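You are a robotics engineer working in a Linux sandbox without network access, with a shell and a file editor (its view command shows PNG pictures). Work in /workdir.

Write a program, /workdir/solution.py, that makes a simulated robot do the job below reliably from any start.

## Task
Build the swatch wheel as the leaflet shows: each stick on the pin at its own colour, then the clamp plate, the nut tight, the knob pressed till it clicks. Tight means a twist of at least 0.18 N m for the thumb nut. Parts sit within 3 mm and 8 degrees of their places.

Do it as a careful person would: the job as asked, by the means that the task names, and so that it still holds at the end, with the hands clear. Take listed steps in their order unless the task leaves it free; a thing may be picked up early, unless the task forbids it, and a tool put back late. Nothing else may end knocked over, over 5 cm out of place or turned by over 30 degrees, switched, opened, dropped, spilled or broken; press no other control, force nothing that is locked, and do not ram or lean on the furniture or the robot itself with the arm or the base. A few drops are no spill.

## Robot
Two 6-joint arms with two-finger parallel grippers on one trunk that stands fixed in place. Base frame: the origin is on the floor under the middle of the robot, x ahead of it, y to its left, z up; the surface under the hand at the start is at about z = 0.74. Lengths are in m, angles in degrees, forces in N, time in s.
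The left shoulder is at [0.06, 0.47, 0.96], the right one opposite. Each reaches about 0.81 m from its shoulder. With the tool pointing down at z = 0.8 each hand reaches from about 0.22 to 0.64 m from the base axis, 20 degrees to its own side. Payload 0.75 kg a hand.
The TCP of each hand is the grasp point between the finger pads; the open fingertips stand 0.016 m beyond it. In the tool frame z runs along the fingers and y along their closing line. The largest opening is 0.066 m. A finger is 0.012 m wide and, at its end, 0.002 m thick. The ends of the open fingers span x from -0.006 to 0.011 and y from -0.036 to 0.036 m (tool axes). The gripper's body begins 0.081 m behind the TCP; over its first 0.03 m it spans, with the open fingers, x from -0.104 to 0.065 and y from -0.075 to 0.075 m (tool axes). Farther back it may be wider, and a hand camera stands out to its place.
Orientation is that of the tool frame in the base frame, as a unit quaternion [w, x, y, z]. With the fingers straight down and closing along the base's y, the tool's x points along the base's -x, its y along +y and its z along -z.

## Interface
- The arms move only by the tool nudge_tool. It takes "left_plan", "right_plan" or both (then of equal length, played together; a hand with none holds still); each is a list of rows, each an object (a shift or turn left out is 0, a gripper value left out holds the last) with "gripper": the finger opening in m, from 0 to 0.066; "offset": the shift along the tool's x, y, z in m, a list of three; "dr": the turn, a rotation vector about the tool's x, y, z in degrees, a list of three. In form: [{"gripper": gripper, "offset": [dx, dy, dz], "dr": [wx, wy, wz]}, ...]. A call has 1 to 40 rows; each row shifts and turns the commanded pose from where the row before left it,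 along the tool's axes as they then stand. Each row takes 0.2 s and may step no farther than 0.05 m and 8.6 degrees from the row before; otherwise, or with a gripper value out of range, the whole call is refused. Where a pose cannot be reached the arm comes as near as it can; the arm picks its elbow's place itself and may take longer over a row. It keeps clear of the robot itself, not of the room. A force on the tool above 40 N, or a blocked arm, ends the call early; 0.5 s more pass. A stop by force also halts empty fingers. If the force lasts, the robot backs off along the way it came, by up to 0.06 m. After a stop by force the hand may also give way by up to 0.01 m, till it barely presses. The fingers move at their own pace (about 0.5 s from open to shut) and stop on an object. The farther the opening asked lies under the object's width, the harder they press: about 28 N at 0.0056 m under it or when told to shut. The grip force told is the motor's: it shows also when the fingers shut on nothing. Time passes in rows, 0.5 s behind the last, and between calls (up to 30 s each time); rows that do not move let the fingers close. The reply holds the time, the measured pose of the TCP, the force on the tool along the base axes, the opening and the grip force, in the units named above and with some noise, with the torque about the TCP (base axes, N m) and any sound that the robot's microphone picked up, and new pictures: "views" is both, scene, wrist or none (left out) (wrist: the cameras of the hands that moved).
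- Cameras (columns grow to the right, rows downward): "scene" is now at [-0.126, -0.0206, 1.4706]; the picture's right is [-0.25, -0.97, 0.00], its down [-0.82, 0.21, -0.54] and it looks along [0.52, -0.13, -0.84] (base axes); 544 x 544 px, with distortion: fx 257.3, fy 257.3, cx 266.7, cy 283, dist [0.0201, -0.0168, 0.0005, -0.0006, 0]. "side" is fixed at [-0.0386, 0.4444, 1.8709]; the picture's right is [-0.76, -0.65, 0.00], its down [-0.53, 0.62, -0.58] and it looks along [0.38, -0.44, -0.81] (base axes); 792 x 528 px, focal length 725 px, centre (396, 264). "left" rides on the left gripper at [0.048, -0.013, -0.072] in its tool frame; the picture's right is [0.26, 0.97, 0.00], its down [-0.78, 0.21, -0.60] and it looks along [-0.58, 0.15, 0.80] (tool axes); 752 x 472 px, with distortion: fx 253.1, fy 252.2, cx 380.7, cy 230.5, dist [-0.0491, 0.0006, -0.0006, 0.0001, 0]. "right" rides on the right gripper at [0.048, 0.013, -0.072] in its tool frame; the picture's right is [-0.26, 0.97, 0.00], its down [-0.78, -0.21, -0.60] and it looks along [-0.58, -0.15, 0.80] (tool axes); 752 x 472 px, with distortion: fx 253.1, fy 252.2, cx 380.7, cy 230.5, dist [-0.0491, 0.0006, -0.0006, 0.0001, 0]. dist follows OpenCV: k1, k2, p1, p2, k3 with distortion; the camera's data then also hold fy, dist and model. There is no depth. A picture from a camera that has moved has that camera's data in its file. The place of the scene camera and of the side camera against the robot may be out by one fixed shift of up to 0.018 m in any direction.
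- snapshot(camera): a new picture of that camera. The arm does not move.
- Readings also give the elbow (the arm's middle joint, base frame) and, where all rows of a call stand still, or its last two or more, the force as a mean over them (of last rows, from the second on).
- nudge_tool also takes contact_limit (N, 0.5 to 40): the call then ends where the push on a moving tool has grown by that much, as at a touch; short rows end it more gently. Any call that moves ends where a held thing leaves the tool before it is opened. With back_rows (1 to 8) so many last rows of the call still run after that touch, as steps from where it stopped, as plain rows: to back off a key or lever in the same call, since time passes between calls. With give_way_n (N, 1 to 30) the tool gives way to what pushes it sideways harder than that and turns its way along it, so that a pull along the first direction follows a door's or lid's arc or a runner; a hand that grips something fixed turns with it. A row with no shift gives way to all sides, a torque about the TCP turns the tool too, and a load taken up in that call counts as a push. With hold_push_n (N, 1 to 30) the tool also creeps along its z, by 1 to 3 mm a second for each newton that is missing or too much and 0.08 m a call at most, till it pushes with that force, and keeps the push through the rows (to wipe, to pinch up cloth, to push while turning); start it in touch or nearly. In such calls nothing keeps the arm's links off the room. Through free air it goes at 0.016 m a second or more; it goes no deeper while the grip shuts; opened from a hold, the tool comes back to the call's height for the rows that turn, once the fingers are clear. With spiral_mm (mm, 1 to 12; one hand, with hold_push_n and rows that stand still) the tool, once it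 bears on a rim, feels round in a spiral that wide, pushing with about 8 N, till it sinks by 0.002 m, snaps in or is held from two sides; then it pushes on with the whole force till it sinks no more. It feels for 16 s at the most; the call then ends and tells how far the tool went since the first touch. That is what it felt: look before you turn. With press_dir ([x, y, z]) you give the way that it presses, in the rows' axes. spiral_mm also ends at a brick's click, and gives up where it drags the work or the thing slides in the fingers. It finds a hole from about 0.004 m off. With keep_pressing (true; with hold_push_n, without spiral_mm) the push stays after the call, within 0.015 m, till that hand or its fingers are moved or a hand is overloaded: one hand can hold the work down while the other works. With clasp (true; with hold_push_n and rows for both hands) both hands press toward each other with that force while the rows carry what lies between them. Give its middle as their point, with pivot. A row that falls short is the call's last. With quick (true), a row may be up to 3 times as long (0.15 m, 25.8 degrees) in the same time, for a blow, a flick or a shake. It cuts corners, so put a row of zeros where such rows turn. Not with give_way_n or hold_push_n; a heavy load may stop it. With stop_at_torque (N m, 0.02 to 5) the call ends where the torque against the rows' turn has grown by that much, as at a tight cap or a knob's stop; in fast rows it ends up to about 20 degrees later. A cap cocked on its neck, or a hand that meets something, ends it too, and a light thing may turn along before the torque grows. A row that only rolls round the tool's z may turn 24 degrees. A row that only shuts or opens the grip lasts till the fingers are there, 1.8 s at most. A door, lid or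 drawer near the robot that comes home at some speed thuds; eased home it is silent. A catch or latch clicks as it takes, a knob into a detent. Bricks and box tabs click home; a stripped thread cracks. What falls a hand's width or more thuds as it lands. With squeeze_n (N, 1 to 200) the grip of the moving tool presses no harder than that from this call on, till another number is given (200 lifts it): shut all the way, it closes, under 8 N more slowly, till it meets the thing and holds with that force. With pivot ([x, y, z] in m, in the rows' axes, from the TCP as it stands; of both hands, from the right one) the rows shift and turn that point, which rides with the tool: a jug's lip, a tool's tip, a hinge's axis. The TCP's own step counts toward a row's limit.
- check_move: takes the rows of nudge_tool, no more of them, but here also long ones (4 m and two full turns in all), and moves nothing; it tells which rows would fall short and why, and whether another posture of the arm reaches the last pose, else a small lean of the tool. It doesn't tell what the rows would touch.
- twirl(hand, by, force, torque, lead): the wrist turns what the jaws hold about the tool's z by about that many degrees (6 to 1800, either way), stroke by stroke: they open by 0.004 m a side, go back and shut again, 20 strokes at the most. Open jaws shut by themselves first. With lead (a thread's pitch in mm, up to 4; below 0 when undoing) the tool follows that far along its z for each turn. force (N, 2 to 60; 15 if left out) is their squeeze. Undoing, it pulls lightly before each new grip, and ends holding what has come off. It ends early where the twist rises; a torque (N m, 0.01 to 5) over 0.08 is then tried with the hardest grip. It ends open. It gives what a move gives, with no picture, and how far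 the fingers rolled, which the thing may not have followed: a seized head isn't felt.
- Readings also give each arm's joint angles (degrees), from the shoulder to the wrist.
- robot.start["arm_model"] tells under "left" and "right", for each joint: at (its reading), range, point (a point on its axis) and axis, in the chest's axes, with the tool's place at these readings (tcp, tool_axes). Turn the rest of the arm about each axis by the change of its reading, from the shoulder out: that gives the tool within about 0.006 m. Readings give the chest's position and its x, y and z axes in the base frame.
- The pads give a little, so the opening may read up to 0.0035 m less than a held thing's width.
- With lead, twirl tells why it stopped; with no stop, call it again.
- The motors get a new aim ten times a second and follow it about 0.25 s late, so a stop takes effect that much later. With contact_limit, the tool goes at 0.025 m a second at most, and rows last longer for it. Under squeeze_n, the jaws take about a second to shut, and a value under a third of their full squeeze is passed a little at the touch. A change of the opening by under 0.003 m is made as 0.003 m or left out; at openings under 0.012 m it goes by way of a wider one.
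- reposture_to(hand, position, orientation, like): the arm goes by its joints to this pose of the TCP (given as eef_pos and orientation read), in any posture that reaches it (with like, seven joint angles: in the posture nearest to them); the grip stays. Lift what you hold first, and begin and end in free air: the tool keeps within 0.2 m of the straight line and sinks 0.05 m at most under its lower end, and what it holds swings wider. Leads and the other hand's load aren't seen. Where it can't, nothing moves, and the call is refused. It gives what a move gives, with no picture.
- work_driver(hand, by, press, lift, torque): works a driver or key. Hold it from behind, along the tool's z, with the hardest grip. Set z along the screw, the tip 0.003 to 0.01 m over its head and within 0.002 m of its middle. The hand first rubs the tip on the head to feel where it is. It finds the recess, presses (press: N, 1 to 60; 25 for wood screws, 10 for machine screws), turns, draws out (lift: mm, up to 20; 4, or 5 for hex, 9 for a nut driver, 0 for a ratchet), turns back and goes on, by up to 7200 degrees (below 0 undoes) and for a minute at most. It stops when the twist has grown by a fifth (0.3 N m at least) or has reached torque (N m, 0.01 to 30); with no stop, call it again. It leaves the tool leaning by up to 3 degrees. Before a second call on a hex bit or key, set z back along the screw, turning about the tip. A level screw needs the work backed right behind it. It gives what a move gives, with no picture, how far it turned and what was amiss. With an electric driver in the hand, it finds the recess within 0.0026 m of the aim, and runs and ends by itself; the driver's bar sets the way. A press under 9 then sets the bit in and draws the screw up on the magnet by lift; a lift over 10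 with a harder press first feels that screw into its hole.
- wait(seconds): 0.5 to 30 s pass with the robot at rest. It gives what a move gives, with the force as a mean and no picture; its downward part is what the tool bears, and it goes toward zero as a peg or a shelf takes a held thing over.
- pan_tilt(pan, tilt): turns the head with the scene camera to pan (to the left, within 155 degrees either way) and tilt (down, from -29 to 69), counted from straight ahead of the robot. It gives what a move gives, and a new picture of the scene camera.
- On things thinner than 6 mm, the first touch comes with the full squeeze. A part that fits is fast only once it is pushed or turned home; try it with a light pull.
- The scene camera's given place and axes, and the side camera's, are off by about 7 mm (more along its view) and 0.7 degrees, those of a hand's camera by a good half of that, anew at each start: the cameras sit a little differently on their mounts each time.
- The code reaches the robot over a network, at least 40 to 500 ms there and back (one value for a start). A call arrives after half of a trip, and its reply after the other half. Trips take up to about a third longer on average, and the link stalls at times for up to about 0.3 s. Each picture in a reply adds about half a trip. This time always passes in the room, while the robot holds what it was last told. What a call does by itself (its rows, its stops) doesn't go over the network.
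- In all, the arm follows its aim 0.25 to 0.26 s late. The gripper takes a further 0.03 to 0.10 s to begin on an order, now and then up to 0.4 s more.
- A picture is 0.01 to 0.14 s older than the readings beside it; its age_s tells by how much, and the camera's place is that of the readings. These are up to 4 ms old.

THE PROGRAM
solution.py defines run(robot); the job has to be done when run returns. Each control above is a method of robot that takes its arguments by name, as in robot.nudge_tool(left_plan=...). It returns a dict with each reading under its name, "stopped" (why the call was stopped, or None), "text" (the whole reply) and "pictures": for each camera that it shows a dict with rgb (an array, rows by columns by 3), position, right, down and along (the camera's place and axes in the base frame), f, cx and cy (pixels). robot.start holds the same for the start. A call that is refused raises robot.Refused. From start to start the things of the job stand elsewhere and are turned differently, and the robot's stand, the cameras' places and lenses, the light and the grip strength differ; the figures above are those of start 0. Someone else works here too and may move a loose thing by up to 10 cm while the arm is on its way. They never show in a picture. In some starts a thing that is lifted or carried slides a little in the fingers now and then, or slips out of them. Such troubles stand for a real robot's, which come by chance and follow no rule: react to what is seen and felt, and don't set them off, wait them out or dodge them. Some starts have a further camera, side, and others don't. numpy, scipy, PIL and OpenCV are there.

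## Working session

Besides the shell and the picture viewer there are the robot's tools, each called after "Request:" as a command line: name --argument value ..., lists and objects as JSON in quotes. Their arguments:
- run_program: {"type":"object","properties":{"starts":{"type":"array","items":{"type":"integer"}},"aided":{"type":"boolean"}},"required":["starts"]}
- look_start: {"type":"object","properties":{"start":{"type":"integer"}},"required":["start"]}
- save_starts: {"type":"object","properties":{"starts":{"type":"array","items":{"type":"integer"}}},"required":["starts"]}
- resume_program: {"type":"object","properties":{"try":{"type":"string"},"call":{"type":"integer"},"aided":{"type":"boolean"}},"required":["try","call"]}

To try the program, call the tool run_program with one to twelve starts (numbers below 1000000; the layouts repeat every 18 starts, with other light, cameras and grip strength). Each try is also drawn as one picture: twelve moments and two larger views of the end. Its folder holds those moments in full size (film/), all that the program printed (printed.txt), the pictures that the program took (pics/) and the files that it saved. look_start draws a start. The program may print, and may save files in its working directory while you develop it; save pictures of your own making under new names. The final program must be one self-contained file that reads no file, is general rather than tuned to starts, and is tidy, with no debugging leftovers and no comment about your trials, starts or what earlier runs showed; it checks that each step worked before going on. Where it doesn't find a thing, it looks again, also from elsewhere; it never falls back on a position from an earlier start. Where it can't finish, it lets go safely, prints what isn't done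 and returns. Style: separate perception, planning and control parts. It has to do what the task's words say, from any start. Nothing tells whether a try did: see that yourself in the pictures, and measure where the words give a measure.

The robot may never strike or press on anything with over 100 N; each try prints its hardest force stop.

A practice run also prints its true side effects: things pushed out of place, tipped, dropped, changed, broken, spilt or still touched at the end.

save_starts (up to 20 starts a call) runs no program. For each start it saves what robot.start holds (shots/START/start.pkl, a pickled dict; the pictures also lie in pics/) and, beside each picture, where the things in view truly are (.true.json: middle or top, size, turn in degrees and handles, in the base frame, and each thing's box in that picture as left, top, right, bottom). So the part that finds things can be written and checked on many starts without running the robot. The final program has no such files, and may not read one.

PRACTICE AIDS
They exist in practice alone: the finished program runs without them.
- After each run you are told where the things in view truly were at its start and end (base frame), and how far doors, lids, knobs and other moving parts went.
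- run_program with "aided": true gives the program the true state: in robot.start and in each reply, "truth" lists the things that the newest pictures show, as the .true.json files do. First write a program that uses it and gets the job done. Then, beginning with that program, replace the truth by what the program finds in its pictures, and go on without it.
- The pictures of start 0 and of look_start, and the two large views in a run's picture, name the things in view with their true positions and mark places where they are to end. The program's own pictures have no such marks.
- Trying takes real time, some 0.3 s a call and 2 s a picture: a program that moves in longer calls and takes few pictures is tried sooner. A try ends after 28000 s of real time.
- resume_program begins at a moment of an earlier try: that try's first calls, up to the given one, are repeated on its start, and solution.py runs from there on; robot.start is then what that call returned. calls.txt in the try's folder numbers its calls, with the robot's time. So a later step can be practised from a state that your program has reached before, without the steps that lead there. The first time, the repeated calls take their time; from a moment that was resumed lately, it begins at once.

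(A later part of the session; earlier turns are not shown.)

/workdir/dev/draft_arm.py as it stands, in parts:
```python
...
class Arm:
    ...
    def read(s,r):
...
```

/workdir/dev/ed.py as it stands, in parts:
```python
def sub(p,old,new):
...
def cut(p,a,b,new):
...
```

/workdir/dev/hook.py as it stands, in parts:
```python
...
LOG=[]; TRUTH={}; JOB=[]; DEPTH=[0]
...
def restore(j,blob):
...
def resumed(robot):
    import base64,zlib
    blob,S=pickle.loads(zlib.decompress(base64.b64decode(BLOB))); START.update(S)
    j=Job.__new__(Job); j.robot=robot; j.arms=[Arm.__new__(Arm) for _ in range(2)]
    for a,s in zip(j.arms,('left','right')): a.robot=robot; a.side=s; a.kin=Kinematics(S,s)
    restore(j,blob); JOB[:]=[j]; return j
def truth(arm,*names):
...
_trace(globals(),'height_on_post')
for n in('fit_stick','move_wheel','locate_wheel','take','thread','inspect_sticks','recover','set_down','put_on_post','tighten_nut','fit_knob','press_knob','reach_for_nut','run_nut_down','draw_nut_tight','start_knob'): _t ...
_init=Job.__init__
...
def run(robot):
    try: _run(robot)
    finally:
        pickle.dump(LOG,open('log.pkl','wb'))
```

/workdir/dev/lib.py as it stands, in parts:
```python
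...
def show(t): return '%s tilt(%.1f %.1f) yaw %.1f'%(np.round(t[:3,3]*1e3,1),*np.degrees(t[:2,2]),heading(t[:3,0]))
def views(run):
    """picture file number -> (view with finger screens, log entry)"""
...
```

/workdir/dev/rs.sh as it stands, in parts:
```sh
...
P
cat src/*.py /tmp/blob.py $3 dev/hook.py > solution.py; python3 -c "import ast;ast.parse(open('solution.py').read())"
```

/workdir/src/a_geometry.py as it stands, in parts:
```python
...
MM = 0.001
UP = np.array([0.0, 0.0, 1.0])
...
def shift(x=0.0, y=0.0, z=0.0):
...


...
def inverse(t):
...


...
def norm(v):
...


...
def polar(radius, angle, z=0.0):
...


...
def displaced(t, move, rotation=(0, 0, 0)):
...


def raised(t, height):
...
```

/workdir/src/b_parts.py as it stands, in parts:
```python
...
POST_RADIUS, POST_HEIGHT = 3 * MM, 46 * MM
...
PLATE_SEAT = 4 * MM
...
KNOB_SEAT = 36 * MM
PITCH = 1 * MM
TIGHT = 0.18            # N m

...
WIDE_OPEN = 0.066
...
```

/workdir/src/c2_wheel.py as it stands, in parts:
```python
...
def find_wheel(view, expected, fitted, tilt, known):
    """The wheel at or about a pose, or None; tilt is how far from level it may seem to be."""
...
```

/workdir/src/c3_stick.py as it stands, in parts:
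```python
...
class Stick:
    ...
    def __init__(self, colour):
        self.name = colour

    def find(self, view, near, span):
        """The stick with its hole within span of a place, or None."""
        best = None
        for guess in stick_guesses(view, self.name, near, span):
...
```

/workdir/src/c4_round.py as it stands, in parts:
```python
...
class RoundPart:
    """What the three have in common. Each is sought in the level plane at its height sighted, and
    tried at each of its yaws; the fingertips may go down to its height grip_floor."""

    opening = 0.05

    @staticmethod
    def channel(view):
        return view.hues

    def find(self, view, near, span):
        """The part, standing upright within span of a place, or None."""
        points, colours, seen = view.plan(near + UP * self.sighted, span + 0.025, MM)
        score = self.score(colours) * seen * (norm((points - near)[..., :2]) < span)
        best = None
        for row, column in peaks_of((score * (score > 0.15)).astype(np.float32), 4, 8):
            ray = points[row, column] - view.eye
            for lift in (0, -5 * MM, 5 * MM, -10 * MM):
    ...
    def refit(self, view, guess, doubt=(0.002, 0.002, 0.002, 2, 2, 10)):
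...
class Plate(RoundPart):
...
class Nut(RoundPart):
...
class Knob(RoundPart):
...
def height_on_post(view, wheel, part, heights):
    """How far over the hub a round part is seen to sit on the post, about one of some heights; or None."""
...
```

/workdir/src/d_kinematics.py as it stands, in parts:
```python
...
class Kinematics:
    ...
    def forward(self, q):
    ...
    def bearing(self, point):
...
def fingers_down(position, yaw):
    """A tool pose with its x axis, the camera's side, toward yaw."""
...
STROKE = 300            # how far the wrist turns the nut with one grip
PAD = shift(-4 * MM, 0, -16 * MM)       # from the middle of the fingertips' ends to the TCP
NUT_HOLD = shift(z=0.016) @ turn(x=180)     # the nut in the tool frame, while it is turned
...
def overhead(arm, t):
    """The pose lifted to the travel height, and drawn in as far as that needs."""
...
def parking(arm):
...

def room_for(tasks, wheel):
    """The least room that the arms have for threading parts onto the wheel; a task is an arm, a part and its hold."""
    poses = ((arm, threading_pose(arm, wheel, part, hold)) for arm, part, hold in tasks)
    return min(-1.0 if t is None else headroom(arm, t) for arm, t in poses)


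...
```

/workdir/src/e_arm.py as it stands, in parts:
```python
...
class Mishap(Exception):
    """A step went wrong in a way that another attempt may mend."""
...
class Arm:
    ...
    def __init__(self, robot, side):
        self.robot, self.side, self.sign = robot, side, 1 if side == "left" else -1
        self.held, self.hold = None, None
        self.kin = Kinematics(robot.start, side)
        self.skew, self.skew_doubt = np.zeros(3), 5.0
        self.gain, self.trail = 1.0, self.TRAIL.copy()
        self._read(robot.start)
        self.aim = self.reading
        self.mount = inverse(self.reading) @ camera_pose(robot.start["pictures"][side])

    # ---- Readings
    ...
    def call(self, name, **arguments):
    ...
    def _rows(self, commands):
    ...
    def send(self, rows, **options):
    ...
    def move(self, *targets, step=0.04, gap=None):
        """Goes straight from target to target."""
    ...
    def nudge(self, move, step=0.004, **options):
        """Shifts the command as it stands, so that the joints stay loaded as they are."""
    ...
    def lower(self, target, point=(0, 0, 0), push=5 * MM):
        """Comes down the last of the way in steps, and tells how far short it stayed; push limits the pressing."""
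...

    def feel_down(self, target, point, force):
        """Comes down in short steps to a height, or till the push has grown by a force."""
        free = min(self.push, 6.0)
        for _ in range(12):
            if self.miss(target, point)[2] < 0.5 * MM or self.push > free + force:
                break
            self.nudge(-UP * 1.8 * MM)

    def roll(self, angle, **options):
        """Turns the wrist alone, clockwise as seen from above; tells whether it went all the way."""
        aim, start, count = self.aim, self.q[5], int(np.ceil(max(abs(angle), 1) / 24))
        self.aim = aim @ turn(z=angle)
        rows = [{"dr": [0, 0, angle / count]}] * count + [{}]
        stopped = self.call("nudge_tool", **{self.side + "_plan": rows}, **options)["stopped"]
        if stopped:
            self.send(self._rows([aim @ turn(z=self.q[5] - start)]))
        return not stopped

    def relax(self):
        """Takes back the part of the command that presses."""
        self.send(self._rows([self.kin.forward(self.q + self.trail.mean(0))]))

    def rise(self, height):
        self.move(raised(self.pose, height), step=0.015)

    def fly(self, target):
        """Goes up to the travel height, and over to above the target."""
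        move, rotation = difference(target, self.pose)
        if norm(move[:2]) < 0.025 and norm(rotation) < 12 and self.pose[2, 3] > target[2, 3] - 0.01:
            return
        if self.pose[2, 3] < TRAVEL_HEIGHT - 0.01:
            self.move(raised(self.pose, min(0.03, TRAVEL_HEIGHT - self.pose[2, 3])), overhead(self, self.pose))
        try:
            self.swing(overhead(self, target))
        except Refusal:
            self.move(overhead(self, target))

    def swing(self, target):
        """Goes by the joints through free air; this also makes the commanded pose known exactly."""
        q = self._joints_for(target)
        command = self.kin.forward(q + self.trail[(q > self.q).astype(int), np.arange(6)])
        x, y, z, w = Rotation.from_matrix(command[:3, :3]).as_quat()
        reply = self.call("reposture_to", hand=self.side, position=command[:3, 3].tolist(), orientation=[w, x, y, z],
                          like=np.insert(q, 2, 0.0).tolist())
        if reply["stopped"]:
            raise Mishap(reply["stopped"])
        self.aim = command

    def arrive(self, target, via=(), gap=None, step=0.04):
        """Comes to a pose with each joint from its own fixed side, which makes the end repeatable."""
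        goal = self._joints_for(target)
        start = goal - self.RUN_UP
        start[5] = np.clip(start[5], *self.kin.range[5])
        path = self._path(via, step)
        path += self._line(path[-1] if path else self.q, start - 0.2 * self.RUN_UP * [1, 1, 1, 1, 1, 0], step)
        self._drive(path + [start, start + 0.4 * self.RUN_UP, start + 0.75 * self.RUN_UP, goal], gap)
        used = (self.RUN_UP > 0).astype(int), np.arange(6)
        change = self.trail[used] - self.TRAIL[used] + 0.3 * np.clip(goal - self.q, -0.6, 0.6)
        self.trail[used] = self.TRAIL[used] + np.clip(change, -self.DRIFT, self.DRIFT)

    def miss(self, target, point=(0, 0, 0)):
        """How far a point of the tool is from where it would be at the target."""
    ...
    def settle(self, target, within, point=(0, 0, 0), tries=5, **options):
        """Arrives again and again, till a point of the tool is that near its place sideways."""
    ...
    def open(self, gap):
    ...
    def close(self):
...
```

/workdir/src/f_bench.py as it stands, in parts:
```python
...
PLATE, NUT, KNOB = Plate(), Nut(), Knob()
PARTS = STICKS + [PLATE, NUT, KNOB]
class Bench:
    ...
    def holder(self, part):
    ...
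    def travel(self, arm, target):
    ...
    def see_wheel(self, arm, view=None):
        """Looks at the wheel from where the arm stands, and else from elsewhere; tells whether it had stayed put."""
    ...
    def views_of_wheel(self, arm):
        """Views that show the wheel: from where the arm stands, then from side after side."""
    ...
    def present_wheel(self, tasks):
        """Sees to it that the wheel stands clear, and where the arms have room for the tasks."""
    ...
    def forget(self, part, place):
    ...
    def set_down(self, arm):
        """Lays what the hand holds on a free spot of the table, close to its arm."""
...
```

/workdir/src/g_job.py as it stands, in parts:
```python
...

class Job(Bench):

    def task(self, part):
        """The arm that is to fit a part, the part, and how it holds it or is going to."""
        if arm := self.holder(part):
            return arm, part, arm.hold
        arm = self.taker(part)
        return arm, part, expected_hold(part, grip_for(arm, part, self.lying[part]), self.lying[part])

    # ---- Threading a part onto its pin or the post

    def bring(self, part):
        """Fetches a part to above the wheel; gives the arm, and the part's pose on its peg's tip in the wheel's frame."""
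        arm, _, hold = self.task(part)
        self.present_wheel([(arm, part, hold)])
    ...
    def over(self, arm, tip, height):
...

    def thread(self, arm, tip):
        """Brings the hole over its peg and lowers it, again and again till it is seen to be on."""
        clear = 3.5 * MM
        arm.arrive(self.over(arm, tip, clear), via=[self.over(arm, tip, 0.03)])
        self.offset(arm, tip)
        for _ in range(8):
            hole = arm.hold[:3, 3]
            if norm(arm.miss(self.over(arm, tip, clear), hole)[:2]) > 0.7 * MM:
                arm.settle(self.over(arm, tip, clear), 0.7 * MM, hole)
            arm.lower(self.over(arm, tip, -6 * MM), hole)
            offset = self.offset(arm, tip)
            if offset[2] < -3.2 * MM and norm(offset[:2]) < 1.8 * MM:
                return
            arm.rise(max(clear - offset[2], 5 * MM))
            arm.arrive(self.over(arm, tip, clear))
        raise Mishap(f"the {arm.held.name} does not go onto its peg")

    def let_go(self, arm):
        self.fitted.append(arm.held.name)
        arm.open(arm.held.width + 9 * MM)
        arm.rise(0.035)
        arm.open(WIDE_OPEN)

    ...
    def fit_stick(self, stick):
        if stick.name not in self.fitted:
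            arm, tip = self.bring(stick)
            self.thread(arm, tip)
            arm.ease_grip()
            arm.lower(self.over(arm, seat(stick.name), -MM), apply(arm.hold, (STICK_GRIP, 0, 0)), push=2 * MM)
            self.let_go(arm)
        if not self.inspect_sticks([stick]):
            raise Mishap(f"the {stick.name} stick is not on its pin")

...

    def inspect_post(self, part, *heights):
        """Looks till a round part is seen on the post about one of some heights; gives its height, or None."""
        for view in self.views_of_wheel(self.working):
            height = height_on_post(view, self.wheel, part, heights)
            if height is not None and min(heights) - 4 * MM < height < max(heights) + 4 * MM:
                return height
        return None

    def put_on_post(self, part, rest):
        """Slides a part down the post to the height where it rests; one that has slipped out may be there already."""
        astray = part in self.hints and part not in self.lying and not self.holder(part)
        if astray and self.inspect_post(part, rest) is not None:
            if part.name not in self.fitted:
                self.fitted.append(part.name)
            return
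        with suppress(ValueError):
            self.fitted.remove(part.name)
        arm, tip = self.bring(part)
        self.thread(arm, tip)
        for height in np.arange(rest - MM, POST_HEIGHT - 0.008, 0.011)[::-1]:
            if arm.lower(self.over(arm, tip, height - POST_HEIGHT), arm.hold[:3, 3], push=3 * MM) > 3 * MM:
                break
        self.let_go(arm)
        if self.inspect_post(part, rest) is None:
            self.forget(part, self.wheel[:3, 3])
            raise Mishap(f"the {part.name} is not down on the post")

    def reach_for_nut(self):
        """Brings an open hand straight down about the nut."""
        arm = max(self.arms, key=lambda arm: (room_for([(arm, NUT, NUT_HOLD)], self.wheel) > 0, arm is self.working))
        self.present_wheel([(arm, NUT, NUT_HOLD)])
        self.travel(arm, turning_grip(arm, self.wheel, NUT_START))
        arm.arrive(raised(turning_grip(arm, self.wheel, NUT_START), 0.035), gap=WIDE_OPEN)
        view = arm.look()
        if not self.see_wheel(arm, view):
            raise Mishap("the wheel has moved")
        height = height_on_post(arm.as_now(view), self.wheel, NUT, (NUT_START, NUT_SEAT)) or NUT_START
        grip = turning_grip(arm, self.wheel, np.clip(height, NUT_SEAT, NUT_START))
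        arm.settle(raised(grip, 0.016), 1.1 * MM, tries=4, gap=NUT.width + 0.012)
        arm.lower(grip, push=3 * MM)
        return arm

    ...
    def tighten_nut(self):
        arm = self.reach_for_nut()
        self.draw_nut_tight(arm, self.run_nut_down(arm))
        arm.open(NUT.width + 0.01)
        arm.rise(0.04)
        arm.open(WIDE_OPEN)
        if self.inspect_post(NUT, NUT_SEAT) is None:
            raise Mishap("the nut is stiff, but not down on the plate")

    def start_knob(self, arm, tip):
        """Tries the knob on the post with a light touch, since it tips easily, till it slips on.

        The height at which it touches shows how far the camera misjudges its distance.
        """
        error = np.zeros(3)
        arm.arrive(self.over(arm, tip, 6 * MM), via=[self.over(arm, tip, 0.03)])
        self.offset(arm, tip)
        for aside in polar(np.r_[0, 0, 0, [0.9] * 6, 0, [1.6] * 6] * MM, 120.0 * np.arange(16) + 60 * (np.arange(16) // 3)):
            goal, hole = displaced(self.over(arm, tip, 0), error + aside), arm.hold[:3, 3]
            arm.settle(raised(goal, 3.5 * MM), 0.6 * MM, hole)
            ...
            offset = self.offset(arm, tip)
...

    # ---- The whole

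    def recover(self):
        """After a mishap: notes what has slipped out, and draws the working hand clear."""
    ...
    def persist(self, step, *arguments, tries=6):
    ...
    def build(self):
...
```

```bash
cd /workdir && python3 - <<'E'
exec(open('dev/ed.py').read())
sub('src/b_parts.py','KNOB_SEAT = 36 * MM\nPITCH = 1 * MM\n','KNOB_SEAT = 38 * MM\n')
cut('src/e_arm.py','    def feel_down','    def roll(','''    def feel_down(self, target, point):
        """Comes down in short steps to a height, or till it touches lightly."""
        free, height = max(self.push, 2.5), self.miss(target, point)[2]
        for _ in range(10):
            self.nudge(-UP * 1.8 * MM)
            before, height = height, self.miss(target, point)[2]
            if height < 0.5 * MM or (before - height < MM and self.push > free + 2.5):
                break

    def press(self, most):
        """Pushes down harder step by step, till a click is heard or the force is reached."""
        for _ in range(16):
            if self.heard_click or self.push > most:
                break
            self.nudge(-UP * 2.5 * MM)
        self.send(self._rows([self.kin.forward(self.q + self.trail.mean(0))]))

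''')
cut('src/e_arm.py','    def relax','    def rise','')
sub('src/e_arm.py','''        self.held, self.hold = None, None
''','''        self.held, self.hold, self.heard_click = None, None, False
''')
sub('src/e_arm.py','''            self.aim = self.reading
        return reply''','''            self.aim = self.reading
        self.heard_click |= any(sound in str(reply.get("heard")) for sound in ("snap", "click"))
        return reply''')
sub('src/e_arm.py','''        try:
            self.swing(overhead(self, target))
        except Refusal:
            self.move(overhead(self, target))
''','''        self.swing(overhead(self, target))
''')
cut('src/e_arm.py','''        reply = self.call("reposture_to"''','    def arrive','''        try:
            reply = self.call("reposture_to", hand=self.side, position=command[:3, 3].tolist(),
                              orientation=[w, x, y, z], like=np.insert(q, 2, 0.0).tolist())
        except Refusal:
            self.move(target)
            return
        if reply["stopped"]:
            raise Mishap(reply["stopped"])
        self.aim = command

''')
sub('src/d_kinematics.py','def room_for(tasks','''def pressing_pose(arm, wheel):
    """With the shut fingertips on the knob's top."""
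    top = wheel[:3, 3] + UP * (KNOB_SEAT + KNOB_HEIGHT)
    return fingers_down(top, arm.kin.bearing(top) + 180) @ PAD


def room_for(tasks''')
sub('src/d_kinematics.py','PAD = shift','''# Where a hole is tried, one place after another, about where its peg is thought to be.
SEEKING = polar(np.array([0, 0, 0, 0.9, 0.9, 0.9, 0.9, 0.9, 0.9, 1.7, 1.7, 1.7, 1.7]) * MM, 137.5 * np.arange(13))
PAD = shift''')
sub('src/c3_stick.py','''        self.name = colour
''','''        self.name = colour

    def __str__(self):
        return f"{self.name} stick"
''')
sub('src/c4_round.py','''    opening = 0.05

''','''    opening = 0.05

    def __str__(self):
        return self.name

''')
import re
for p in('src/f_bench.py','src/g_job.py'):
    s=open(p).read(); s=s.replace('{part.name}','{part}').replace('{arm.held.name}','{arm.held}').replace('{stick.name} stick','{stick}'); open(p,'w').write(s)

cut('src/g_job.py','    def thread(self','    def let_go','''    def thread_pin(self, arm, tip):
        """Brings a stick's hole over its pin and lowers it, again and again till it is seen to be on."""
        clear = 3.5 * MM
        arm.arrive(self.over(arm, tip, clear), via=[self.over(arm, tip, 0.03)])
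        self.offset(arm, tip)
        for aside in SEEKING[:9]:
            hole, goal = arm.hold[:3, 3], displaced(self.over(arm, tip, 0), aside)
            if norm(arm.miss(goal, hole)[:2]) > 0.7 * MM:
                arm.settle(raised(goal, clear), 0.7 * MM, hole)
            arm.lower(raised(goal, -6 * MM), hole)
            offset = self.offset(arm, tip)
            if offset[2] < -3.2 * MM and norm(offset[:2]) < 1.8 * MM:
                return
            arm.rise(max(clear - offset[2], 5 * MM))
            arm.arrive(self.over(arm, tip, clear))
        raise Mishap(f"the {arm.held} does not go onto its pin")

    def thread_post(self, arm, tip):
        """Tries a round part on the post with a light touch, since it tips easily, till it slips on.

        The height at which it seems to touch shows how far the camera misjudges its distance.
        """
        arm.arrive(self.over(arm, tip, 6 * MM), via=[self.over(arm, tip, 0.03)])
        self.offset(arm, tip)
        touch = 1.2 * MM
        for aside in SEEKING:
            ray = (arm.pose @ arm.hold - arm.pose @ arm.mount)[:3, 3]
            hole, goal = arm.hold[:3, 3], displaced(self.over(arm, tip, 0), aside + ray * touch / ray[2])
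            arm.settle(raised(goal, 3.5 * MM), 0.6 * MM, hole)
            arm.feel_down(raised(goal, -6 * MM), hole)
            offset = self.offset(arm, tip)
            if offset[2] < min(touch - 3.2 * MM, -2 * MM) and norm(offset[:2]) < 2.5 * MM:
                return
            touch = (touch + 2 * np.clip(offset[2], -1.5 * MM, 3 * MM)) / 3
            arm.rise(max(6 * MM, 6 * MM - offset[2]))
        raise Mishap(f"the {arm.held} does not go onto the post")

''')
sub('src/g_job.py','''            self.thread(arm, tip)
            arm.ease''','''            self.thread_pin(arm, tip)
            arm.ease''')
cut('src/g_job.py','    def inspect_post','    def reach_for_nut','''    def inspect_post(self, part, height):
        """Looks till a round part is seen on the post at about a height; tells whether it is."""
        seen = (height_on_post(view, self.wheel, part, [height]) for view in self.views_of_wheel(self.working))
        return any(found is not None and abs(found - height) < 4 * MM for found in seen)

    def is_on_post(self, part, height):
        """Brings the books up to date on a part that has left the hand, on purpose or by slipping out."""
        gone = part in self.hints and part not in self.lying and not self.holder(part)
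        on_post = gone and self.inspect_post(part, height)
        self.fitted = [name for name in self.fitted if name != part.name] + [part.name] * on_post
        return on_post

    def put_on_post(self, part, rest):
        """Slides a part down the post to the height where it rests."""
        if self.is_on_post(part, rest):
            return
        arm, tip = self.bring(part)
        self.thread_post(arm, tip)
        for height in np.arange(rest - MM, POST_HEIGHT - 0.008, 0.011)[::-1]:
            if arm.lower(self.over(arm, tip, height - POST_HEIGHT), arm.hold[:3, 3], push=3 * MM) > 3 * MM:
                break
        self.let_go(arm)
        if not self.is_on_post(part, rest):
            self.forget(part, self.wheel[:3, 3])
            raise Mishap(f"the {part} is not down on the post")

    def upright_arm(self):
        """The arm for work on the post with the fingers straight down, and the wheel within its reach."""
        arm = max(self.arms, key=lambda arm: (room_for([(arm, NUT, NUT_HOLD)], self.wheel) > 0, arm is self.working))
        self.present_wheel([(arm, NUT, NUT_HOLD)])
        return arm

''')
sub('src/g_job.py','''        arm = max(self.arms, key=lambda arm: (room_for([(arm, NUT, NUT_HOLD)], self.wheel) > 0, arm is self.working))
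        self.present_wheel([(arm, NUT, NUT_HOLD)])
        self.travel(arm, turning''','''        arm = self.upright_arm()
        self.travel(arm, turning''')
sub('src/g_job.py','''        if self.inspect_post(NUT, NUT_SEAT) is None:
            raise Mishap("the nut is stiff, but not down on the plate")
''','''        if not self.inspect_post(NUT, NUT_SEAT):
            raise Mishap("the nut is stiff, but not down on the plate")
        self.tight = True
''')
cut('src/g_job.py','    def start_knob','    # ---- The whole','''    def press_with_fingertips(self):
        arm = self.upright_arm()
        self.travel(arm, pressing_pose(arm, self.wheel))
        arm.arrive(raised(pressing_pose(arm, self.wheel), 0.025), gap=WIDE_OPEN)
        if not self.see_wheel(arm):
            raise Mishap("the wheel has moved")
        arm.close()
        arm.settle(raised(pressing_pose(arm, self.wheel), 8 * MM), MM)
        arm.lower(raised(pressing_pose(arm, self.wheel), 2 * MM), push=MM)
        arm.press(35)
        arm.rise(0.025)
        arm.open(WIDE_OPEN)

    def fit_knob(self):
        """Presses the knob on while it is held; if the pads slide before it clicks, the fingertips do the rest."""
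        if not self.is_on_post(KNOB, KNOB_SEAT + MM):
            arm, tip = self.bring(KNOB)
            for each in self.arms:
                each.heard_click = False
            self.thread_post(arm, tip)
            arm.press(29)
            self.let_go(arm)
            if not self.is_on_post(KNOB, KNOB_SEAT + MM):
                self.forget(KNOB, self.wheel[:3, 3])
                raise Mishap("the knob is not on the post")
        if not any(arm.heard_click for arm in self.arms):
            self.press_with_fingertips()
        self.clicked = any(arm.heard_click for arm in self.arms)
        if not self.clicked:
            raise Mishap("the knob has not clicked")

''')
sub('src/g_job.py','''class Job(Bench):

''','''class Job(Bench):

    def __init__(self, robot):
        super().__init__(robot)
        self.tight = self.clicked = False

''')
s=open('src/g_job.py').read().rstrip('\n')+'''
        self.persist(self.put_on_post, PLATE, PLATE_SEAT)
        self.persist(self.put_on_post, NUT, NUT_START)
        self.persist(self.tighten_nut, tries=4)
        self.persist(self.fit_knob)

    def clear_hands(self):
        """Lays down what is still held, and parks both arms."""
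        with suppress(Mishap):
            self.recover()
        for arm in self.arms:
            if arm.held:
                with suppress(Mishap):
                    self.persist(lambda: arm.held and self.set_down(arm), tries=3)
        if self.working:
            with suppress(Mishap):
                self.persist(self.working.fly, parking(self.working), tries=3)

    def undone(self):
        missing = [f"the {part} is not fitted" for part in PARTS if part.name not in self.fitted]
        return missing + ["the nut is not tight"] * (not self.tight) + ["the knob has not clicked"] * (not self.clicked)


def run(robot):
    job = Job(robot)
    try:
        job.build()
    except Mishap as mishap:
        print(f"Stopping: {mishap}")
    job.clear_hands()
    print("Not done: " + "; ".join(job.undone()) if job.undone() else "The swatch wheel is built.")
'''
open('src/g_job.py','w').write(s)
sub('dev/hook.py',"'take','thread',","'take','thread_pin','thread_post','press_with_fingertips',")
sub('dev/hook.py',"restore(j,blob); JOB[:]=[j]","j.tight=j.clicked=False\n    for a in j.arms: a.heard_click=False\n    restore(j,blob); JOB[:]=[j]")
sub('dev/hook.py',"        pickle.dump(LOG,open('log.pkl','wb'))","        pickle.dump(LOG,open('log.pkl','wb')); print('cpu %.0f'%time.process_time()); print(' \\n'*700)")
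E
cat > dev/x1.py <<'E'
exec(open('/workdir/dev/lib.py').read())
for run,ns,parts in(('014_start0',(350,354,356,358),'P'),('014_start7',(340,344,346),'P'),('014_start7',(379,),'PN'),('014_start7',(408,),'NK'),('018_start7',(462,494,539,541,543,545),'NK'),('019_start7',(540,),'K')):
    V=views('runs/'+run); N={e['n']:k for k,(f,e) in V.src.items()}
    for n in ns:
        v=V[N[n]]; e=v.e; w=find_wheel(v,e['wheel'],e['fitted'],0.15,True).pose
        for c in parts:
          for P,h in {'P':[(Plate(),PLATE_SEAT)],'N':[(Nut(),NUT_START),(Nut(),NUT_SEAT)],'K':[(Knob(),.039)]}[c]:
            f=P.refit(v,w@shift(z=h),(MM/2,MM/2,.004,1,1,10)); print(run,n,c,round(h*1e3,1),show(inverse(w)@f.pose),round(f.support,2),f.count,height_on_post(v,w,P,[h]) is not None)
E
python3 dev/x1.py
```

```text
014_start0 350 P 4.0 [-0.3  0.1  4.1] tilt(0.2 -0.2) yaw 0.0 0.18 9 False
014_start0 354 P 4.0 [ 0.1 -0.   3.5] tilt(-0.1 -0.0) yaw -0.0 0.19 21 False
014_start0 356 P 4.0 [-0.1 -0.   3.2] tilt(-0.1 0.0) yaw 0.0 0.25 27 False
014_start0 358 P 4.0 [-0.2  0.2  3.7] tilt(-0.3 -0.2) yaw -0.0 0.27 29 False
014_start7 340 P 4.0 [-0.2 -0.1  2.5] tilt(-0.3 0.1) yaw -0.0 0.27 17 False
014_start7 344 P 4.0 [ 0.1 -0.3  2.3] tilt(-0.1 0.1) yaw 0.0 0.27 29 False
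014_start7 346 P 4.0 [0.  0.2 5.5] tilt(-0.0 -0.2) yaw -0.0 0.29 31 False
014_start7 379 P 4.0 [-0.   0.1  4.7] tilt(0.1 -0.4) yaw -0.0 0.61 66 True
014_start7 379 N 30.0 [ 0.2  0.2 32.1] tilt(0.5 0.6) yaw 0.0 0.46 25 False
014_start7 379 N 23.5 [ 0.5 -0.  23.5] tilt(0.4 -0.1) yaw 0.0 0.43 23 False
014_start7 408 N 30.0 [ 0.5  0.1 30.7] tilt(0.8 0.7) yaw -0.0 0.81 44 True
014_start7 408 N 23.5 [ 0.2 -0.5 26.4] tilt(0.1 -0.4) yaw 0.0 0.26 14 False
014_start7 408 K 39.0 [-0.1  0.1 41.8] tilt(-0.0 0.1) yaw -0.0 0.12 4 False
018_start7 462 N 30.0 [ 0.1  0.4 30.2] tilt(0.0 0.3) yaw 0.0 0.26 14 False
018_start7 462 N 23.5 [ 0.6  0.2 21.5] tilt(0.6 0.4) yaw -0.0 0.91 49 True
018_start7 462 K 39.0 [ 0.1  0.1 41.5] tilt(0.1 0.0) yaw -0.0 0.09 3 False
018_start7 494 N 30.0 [-0.7  0.7 25.7] tilt(-0.8 0.6) yaw -0.0 0.94 51 True
018_start7 494 N 23.5 [-0.6  0.6 25.6] tilt(-0.9 0.6) yaw -0.0 0.94 51 True
018_start7 494 K 39.0 [ 0. -0. 39.] tilt(-0.0 0.0) yaw 0.0 0.0 0 False
018_start7 539 N 30.0 [ 0.7  0.2 25.6] tilt(0.4 0.3) yaw -0.0 0.93 50 True
018_start7 539 N 23.5 [ 0.6  0.2 25.5] tilt(0.5 0.3) yaw -0.0 0.93 50 True
018_start7 539 K 39.0 [ 0.  0. 39.] tilt(-0.0 0.0) yaw 0.0 0.0 0 False
018_start7 541 N 30.0 [ 0.7  0.5 26.6] tilt(0.6 0.5) yaw -0.0 0.91 49 True
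018_start7 541 N 23.5 [ 0.7  0.4 26.4] tilt(0.7 0.5) yaw -0.0 0.91 49 True
018_start7 541 K 39.0 [-0.  0. 39.] tilt(0.0 0.0) yaw -0.0 0.0 0 False
018_start7 543 N 30.0 [-0.2  0.8 26.1] tilt(-0.3 0.7) yaw 0.0 0.85 46 True
018_start7 543 N 23.5 [-0.1  0.7 25.9] tilt(-0.3 0.7) yaw 0.0 0.85 46 True
018_start7 543 K 39.0 [ 0.  0. 39.] tilt(0.0 -0.0) yaw -0.0 0.0 0 False
018_start7 545 N 30.0 [ 0.2 -0.4 26.5] tilt(0.4 -0.2) yaw -0.0 0.91 49 True
018_start7 545 N 23.5 [ 0.1 -0.3 26.1] tilt(0.4 -0.1) yaw -0.0 0.89 48 True
018_start7 545 K 39.0 [ 0.  0. 39.] tilt(0.0 -0.0) yaw -0.0 0.0 0 False
019_start7 540 K 39.0 [ 0.3 -0.  38.5] tilt(0.7 0.2) yaw -0.0 0.74 26 True
```

```bash
cd /workdir && ls && wc -l src/*.py && cat dev/mk.sh && ls runs | tail -5
```

```text
dev
pics
runs
shots
solution.py
src
start0
v
   99 src/a_geometry.py
   49 src/b_parts.py
  212 src/c1_view.py
  108 src/c2_wheel.py
   98 src/c3_stick.py
  162 src/c4_round.py
  245 src/d_kinematics.py
  279 src/e_arm.py
  250 src/f_bench.py
  317 src/g_job.py
 1819 total
#!/bin/bash
# mk.sh [experiment]: development build with hooks
cd /workdir; cat src/[a-e]*.py $(ls src/[f-z]*.py 2>/dev/null) $1 dev/hook.py > solution.py; python3 -c "import ast;ast.parse(open('solution.py').read())"
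015_start7
016_start7
017_start7
018_start7
019_start7
```

```bash
cd /workdir && cat src/a_geometry.py src/b_parts.py src/c1_view.py
```

```text
import copy
from contextlib import suppress
from typing import NamedTuple

import cv2
import numpy as np
from scipy.spatial.transform import Rotation

MM = 0.001
UP = np.array([0.0, 0.0, 1.0])


# ======================================================================================
# Geometry: poses are 4 x 4 matrices, lengths in metres, angles in degrees
# ======================================================================================

def pose(rotation=np.eye(3), position=(0, 0, 0)):
    t = np.eye(4)
    t[:3, :3], t[:3, 3] = rotation, position
    return t


def shift(x=0.0, y=0.0, z=0.0):
    return pose(position=(x, y, z))


def rot(vector):
    return Rotation.from_rotvec(vector, degrees=True).as_matrix()


def turn(x=0.0, y=0.0, z=0.0):
    return pose(rot([x, y, z]))


def rotvec(rotation):
    return Rotation.from_matrix(rotation[:3, :3]).as_rotvec(degrees=True)


def inverse(t):
    return pose(t[:3, :3].T, -t[:3, :3].T @ t[:3, 3])


def apply(t, points):
    return np.asarray(points, float) @ t[:3, :3].T + t[:3, 3]


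def norm(v):
    return np.linalg.norm(v, axis=-1)


def unit(v):
    return v / np.maximum(norm(v), 1e-12)[..., None]


def wrap(angle):
    return (angle + 180.0) % 360.0 - 180.0


def heading(v):
    return float(np.degrees(np.arctan2(v[1], v[0])))


def polar(radius, angle, z=0.0):
    radius, angle, z = np.broadcast_arrays(radius, np.radians(angle), z)
    return np.stack([radius * np.cos(angle), radius * np.sin(angle), z], -1).astype(float)


def flat(position, yaw=0.0):
    """The pose of a level thing."""
    return pose(rot([0, 0, yaw]), position)


def righting(normal):
    """The smallest rotation that brings a direction upright."""
    axis = np.cross(normal, UP)
    return rot(unit(axis) * np.degrees(np.arctan2(norm(axis), normal[2])))


def tilt_of(t):
    return float(np.degrees(np.arccos(np.clip(t[2, 2], -1, 1))))


def difference(a, b):
    """Shift and rotation vector, in the base axes, that lead from pose b to pose a."""
    return a[:3, 3] - b[:3, 3], rotvec(a[:3, :3] @ b[:3, :3].T)


def displaced(t, move, rotation=(0, 0, 0)):
    return pose(rot(rotation) @ t[:3, :3], t[:3, 3] + move)


def raised(t, height):
    return displaced(t, UP * height)


def quaternion_pose(position, q):
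    return pose(Rotation.from_quat([q[1], q[2], q[3], q[0]]).as_matrix(), position)




# ======================================================================================
# The parts and the hand, each in its own frame
# ======================================================================================

TABLE = 0.74
BOARD = TABLE + 6 * MM
RAILS = TABLE + 16 * MM

# The wheel's origin is the middle of the hub's top; x points at the red sector, and the
# other colours follow clockwise. The leaflet puts the sticks on in this order, five a step.
COLOURS = {
    "red": (190, 20, 30), "orange": (235, 110, 25), "yellow": (235, 205, 40), "green": (40, 150, 60),
    "teal": (20, 150, 145), "blue": (25, 65, 185), "purple": (95, 30, 135), "pink": (235, 105, 165),
    "brown": (95, 50, 35), "black": (30, 30, 30),
}
HUB_HEIGHT = TABLE + 43 * MM
HUB_RADIUS, RIM_INNER, RIM_OUTER = 38.8 * MM, 70.1 * MM, 79 * MM
SECTOR_FLOOR, SECTOR_INNER, SECTOR_OUTER, SECTOR_HALF = -8.1 * MM, 41.4 * MM, 68 * MM, 15.0
PIN_CIRCLE, PIN_HEIGHT = 32 * MM, 7.5 * MM
POST_RADIUS, POST_HEIGHT = 3 * MM, 46 * MM

# A stick's origin is the middle of its hole on the underside; x points at the nail.
STICK_WIDTH, STICK_THICKNESS, STICK_HOLE = 11.3 * MM, 3 * MM, 2.75 * MM
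STICK_END, NAIL_START, NAIL_TIP, NAIL_WIDTH = -8.5 * MM, 49.9 * MM, 82.5 * MM, 18 * MM

# The round parts have their origins in the middle of their undersides.
PLATE_RADIUS, PLATE_THICKNESS, BOSS_RADIUS, PLATE_HEIGHT = 40 * MM, 7.5 * MM, 11 * MM, 19.5 * MM
NUT_RADIUS, NUT_HEIGHT, BORE = 14 * MM, 12 * MM, 3 * MM
KNOB_RADIUS, KNOB_GIRDLE, KNOB_TOP_RADIUS, KNOB_HEIGHT, KNOB_STEM = 12.6 * MM, 17.5 * MM, 6 * MM, 24 * MM, 8 * MM

# The heights of their undersides over the hub; the nut's thread takes at NUT_START.
PLATE_SEAT = 4 * MM
NUT_START, NUT_SEAT = 30 * MM, PLATE_SEAT + PLATE_HEIGHT
KNOB_SEAT = 38 * MM
TIGHT = 0.18            # N m

# A finger, from the inner face of the one on the tool's +y side: the tip's corners on the camera's
# side and on the far side, and the directions of the two edges that rise from them.
TIP_NEAR, TIP_FAR = np.array([8.8, 0, 16]) * MM, np.array([-0.9, 0, 16]) * MM
TIP_THICKNESS = np.array([0, 2.39, 0]) * MM
EDGE_NEAR, EDGE_FAR = np.array([5.81, 13.49, -30]) * MM, np.array([-11.1, 3.12, -30]) * MM
WIDE_OPEN = 0.066


def seat(colour):
    """Where the stick of a colour belongs on the wheel."""
    return turn(z=-36.0 * list(COLOURS).index(colour)) @ shift(PIN_CIRCLE)


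# ======================================================================================
# Perception: pictures, and the fitting of known outlines to them
# ======================================================================================

def camera_pose(picture):
    axes = np.array([picture["right"], picture["down"], picture["along"]]).T
    return pose(Rotation.from_matrix(axes).as_matrix(), picture["position"])


def hue_and_light(rgb):
    """A colour space in which shade counts for little."""
    root = np.sqrt(np.maximum(rgb, 0) / 255 + 0.02, dtype=np.float32)
    light = root.mean(-1, keepdims=True)
    return np.concatenate([2 * (root - light), 0.5 * light], -1)


class View:
    """A picture, the place it was taken from, and the outlines of what is known to block the sight."""

    def __init__(self, picture, place, gain=1.0):
        self.rgb = (picture["rgb"] * gain).astype(np.float32)
        self.white, self.hues = self.rgb.min(2), hue_and_light(self.rgb)
        self.place, self.eye = place, place[:3, 3]
        self.focal = np.array([picture["f"], picture.get("fy", picture["f"])])
        self.centre = np.array([picture["cx"], picture["cy"]])
        self.distortion = picture.get("dist", (0, 0, 0, 0, 0))
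        self.screens = []

    def _slopes(self, points):
        local = (points - self.eye) @ self.place[:3, :3]
        return np.clip(local[..., :2] / np.maximum(local[..., 2:], 1e-3), -30, 30)

    def _pixels(self, slopes):
        x, y = slopes[..., 0], slopes[..., 1]
        k1, k2, p1, p2, k3 = self.distortion
        r = np.minimum(x * x + y * y, 6.0)
        scale = 1 + r * (k1 + r * (k2 + r * k3))
        bent = [x * scale + 2 * p1 * x * y + p2 * (r + 2 * x * x), y * scale + 2 * p2 * x * y + p1 * (r + 2 * y * y)]
        return np.stack(bent, -1) * self.focal + self.centre

    def project(self, points):
        return self._pixels(self._slopes(points))

    def placed(self, place):
        view = copy.copy(self)
        view.place, view.eye = place, place[:3, 3]
        return view

    def behind(self, *solids):
        """The same view, less what these convex solids (sets of points) hide."""
        view = copy.copy(self)
        view.screens = list(self.screens)
        for solid in solids:
            corners = cv2.convexHull(self._slopes(solid).astype(np.float32))[:, 0].astype(float)
            normals = unit(np.roll(corners, -1, 0) - corners) @ [[0, -1], [1, 0]]
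            view.screens.append((normals, (normals * corners).sum(1)))
        return view

    def sees(self, points, margin=2.0):
        slopes = self._slopes(points)
        pixels = self._pixels(slopes)
        seen = ((pixels > margin) & (pixels < np.array(self.white.shape[::-1]) - 1 - margin)).all(-1)
        for normals, offsets in self.screens:
            seen &= (slopes @ normals.T - offsets).max(-1) > margin / self.focal[0]
        return seen

    @staticmethod
    def sample(image, pixels):
        grid = pixels.reshape(-1, pixels.shape[-2], 2).astype(np.float32)
        values = cv2.remap(image, grid[..., 0], grid[..., 1], cv2.INTER_LINEAR, borderMode=cv2.BORDER_REPLICATE)
        return values.reshape(pixels.shape[:-1] + image.shape[2:])

    def colours(self, points):
        return self.sample(self.rgb, self.project(points))

    def plan(self, centre, span, step):
        """The level plane through a point as seen from above: its points, their colours, and which are seen."""
        offsets = np.arange(-span, span + step / 2, step)
        points = centre + np.stack(np.broadcast_arrays(offsets[:, None], offsets, 0.0), -1)
        return points, self.colours(points), self.sees(points)

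    def find_edges(self, channel, edges, reach, contrast):
        """Looks across each edge for the channel's steepest rise, or steepest change if it has several layers."""
        points, tangents, rises = edges
        pixels = self.project(points)
        along = unit(self.project(points + 1e-4 * tangents) - pixels)
        across = along @ [[0, 1], [-1, 0]]
        across *= np.where((across * (self.project(points + 1e-4 * rises) - pixels)).sum(1) < 0, -1, 1)[:, None]
        steps = np.arange(-reach - 1, reach + 1.01, 0.25)
        lines = pixels[:, None] + steps[:, None] * across[:, None]
        profiles = np.mean([self.sample(channel, lines + k * along[:, None]) for k in (-1, 0, 1)], 0)
        slopes, steps = profiles[:, 8:] - profiles[:, :-8], steps[4:-4]
        slopes = cv2.blur(norm(slopes) if slopes.ndim == 3 else slopes, (3, 1))
        peaks = (slopes[:, 1:-1] >= slopes[:, :-2]) & (slopes[:, 1:-1] > slopes[:, 2:])
        best = 1 + (slopes[:, 1:-1] * peaks * np.exp(-0.5 * (steps[1:-1] / reach) ** 2)).argmax(1)
        rows = np.arange(len(points))
        before, top, after = (slopes[rows, best + k] for k in (-1, 0, 1))
        offsets = steps[best] + 0.25 * np.clip(0.5 * (before - after) / (before - 2 * top + after - 1e-9), -1, 1)
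        return pixels + offsets[:, None] * across, across, peaks[rows, best - 1] & (top > contrast)


def level_edges(points, rises):
    """Edges that run level: their points, their directions, and the directions in which the channel rises."""
    rises = np.broadcast_to(rises, points.shape)
    return np.stack([points, np.cross(rises, UP), rises])


def straight_edge(start, end, rise, count):
    points = np.linspace(start, end, count)
    return np.stack(np.broadcast_arrays(points, unit(points[-1] - points[0]), np.array(rise, float)))


def round_edge(radius, z, outward, angles=np.arange(0, 360, 10)):
    return level_edges(polar(radius, angles, z), polar(outward, angles))


def joined(edges):
    return np.concatenate(edges, axis=1)


class Fit(NamedTuple):
    pose: np.ndarray
    support: float          # the share of the visible outline that was found
    count: int              # how many points of it were found
    doubt: np.ndarray       # standard deviations of the shift and the turn


def fit_outline(view, channel, contrast, outline, guess, doubt, reaches=(8, 5, 3, 2, 2), prior=None):
    """Moves a thing till its outline lies on the picture's edges.

    outline gives the edges seen from a point in the thing's frame; doubt is how far the
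    thing may be from the prior pose, as shifts and turns about its own axes.
    """
    prior, t = guess if prior is None else prior, guess
    nudges = [pose(rot(np.degrees(d[3:])), d[:3]) for d in 1e-5 * np.eye(6)]
    scale = np.r_[doubt[:3], np.radians(doubt[3:])]
    for reach in reaches:
        edges = outline(apply(inverse(t), view.eye))
        edges = edges[:, view.sees(apply(t, edges[0]), reach + 1)]
        if edges.shape[1] < 6:
            return Fit(t, 0.0, 0, np.array(doubt))
        placed = apply(t, edges[0]), edges[1] @ t[:3, :3].T, edges[2] @ t[:3, :3].T
        pixels, across, found = view.find_edges(channel, placed, reach, contrast)

        def misses(at):
            return ((view.project(apply(at, edges[0])) - pixels) * across).sum(1)

        for _ in range(4):
            miss = misses(t)
            jacobian = np.stack([(misses(t @ nudge) - miss) / 1e-5 for nudge in nudges], 1) * scale
            weights = found / (1 + (4 * miss / reach) ** 2) ** 1.5 / (0.35 * reach) ** 2
            away = inverse(prior) @ t
            away = np.r_[away[:3, 3], np.radians(rotvec(away))] / scale
            normal = jacobian.T @ (jacobian * weights[:, None]) + np.eye(6)
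            step = -np.linalg.solve(normal, jacobian.T @ (weights * miss) + away) * scale
            t = t @ pose(rot(np.degrees(step[3:])), step[:3])
    close = found & (np.abs(misses(t)) < 0.9)
    return Fit(t, float(close.mean()), int(close.sum()), np.sqrt(np.diag(np.linalg.inv(normal))) * doubt)


def peaks_of(score, count, radius):
    """Row and column of the highest separate peaks."""
    size = 2 * radius + 1
    rows, columns = np.nonzero((score == cv2.dilate(score, np.ones((size, size)))) & (score > 0))
    order = np.argsort(-score[rows, columns])[:count]
    return list(zip(rows[order], columns[order]))


# ---- The hand's own fingers ----------------------------------------------------------

def finger_solids(gap):
    """The fingers and their bulky roots as convex solids in the tool frame."""
    near = TIP_NEAR + TIP_THICKNESS
    blade = np.array([TIP_NEAR, near, TIP_FAR, near + 2 * EDGE_NEAR, TIP_FAR + 2.4 * EDGE_FAR,
                      TIP_NEAR + 2.1 * EDGE_NEAR * [1, 0.23, 1]])
    root = np.array([(x, y, z) for x in (-60, 19) for y in (16, 70) for z in (-30, -58)]) * MM
    return [(solid + [0, gap / 2, 0]) * [1, side, 1] for side in (-1, 1) for solid in (blade, root)]


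def finger_outline(gap):
    near, edges = TIP_NEAR + TIP_THICKNESS, []
    for start, end, outward, count in ((TIP_NEAR, TIP_FAR, (0, -0.3, 1), 6),
                                       (TIP_FAR, TIP_FAR + EDGE_FAR, (-1, -0.3, 0.5), 12),
                                       (near, near + EDGE_NEAR, (1, 0.3, 0.5), 12)):
        edge = straight_edge(start + 0.1 * (end - start), start + 0.85 * (end - start), outward, count)
        edge[0, :, 1] += gap / 2
        edges += [edge, edge * [1, -1, 1]]
    return joined(edges)


def true_mount(picture, mount, gap):
    """Where the camera really sits in the tool frame, from the look of the fingers; None if they are unclear."""
    view = View(picture, mount)
    light, edges = view.rgb.max(2), finger_outline(gap)
    grid = np.arange(-12, 12.1, 1.5) * MM
    shifts = np.stack(np.meshgrid(grid, grid, grid), -1).reshape(-1, 1, 3)
    inside, outside = (view.sample(np.log(light + 30), view.project(edges[0] + side * MM * edges[2] + shifts))
                       for side in (-1, 1))
    guess = shift(*shifts[np.minimum(outside - inside, 0.6).mean(1).argmax(), 0])
    fit = fit_outline(view, light, 12, lambda eye: edges, guess, [0.01] * 3 + [0.7] * 3, (5, 4, 3, 2, 2))
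    return inverse(fit.pose) @ mount if fit.support > 0.75 else None


def white_balance(picture, place):
    """Gains that make the bare table a standard grey."""
    view = View(picture, place)
    _, colours, seen = view.plan(np.array([0.36, place[1, 3] / 2, TABLE]), 0.12, 0.004)
    colours = colours[seen]
    light = colours.mean(1)
    return np.array([128, 132, 134]) / np.median(colours[light > 0.6 * np.percentile(light, 80)], 0)
```

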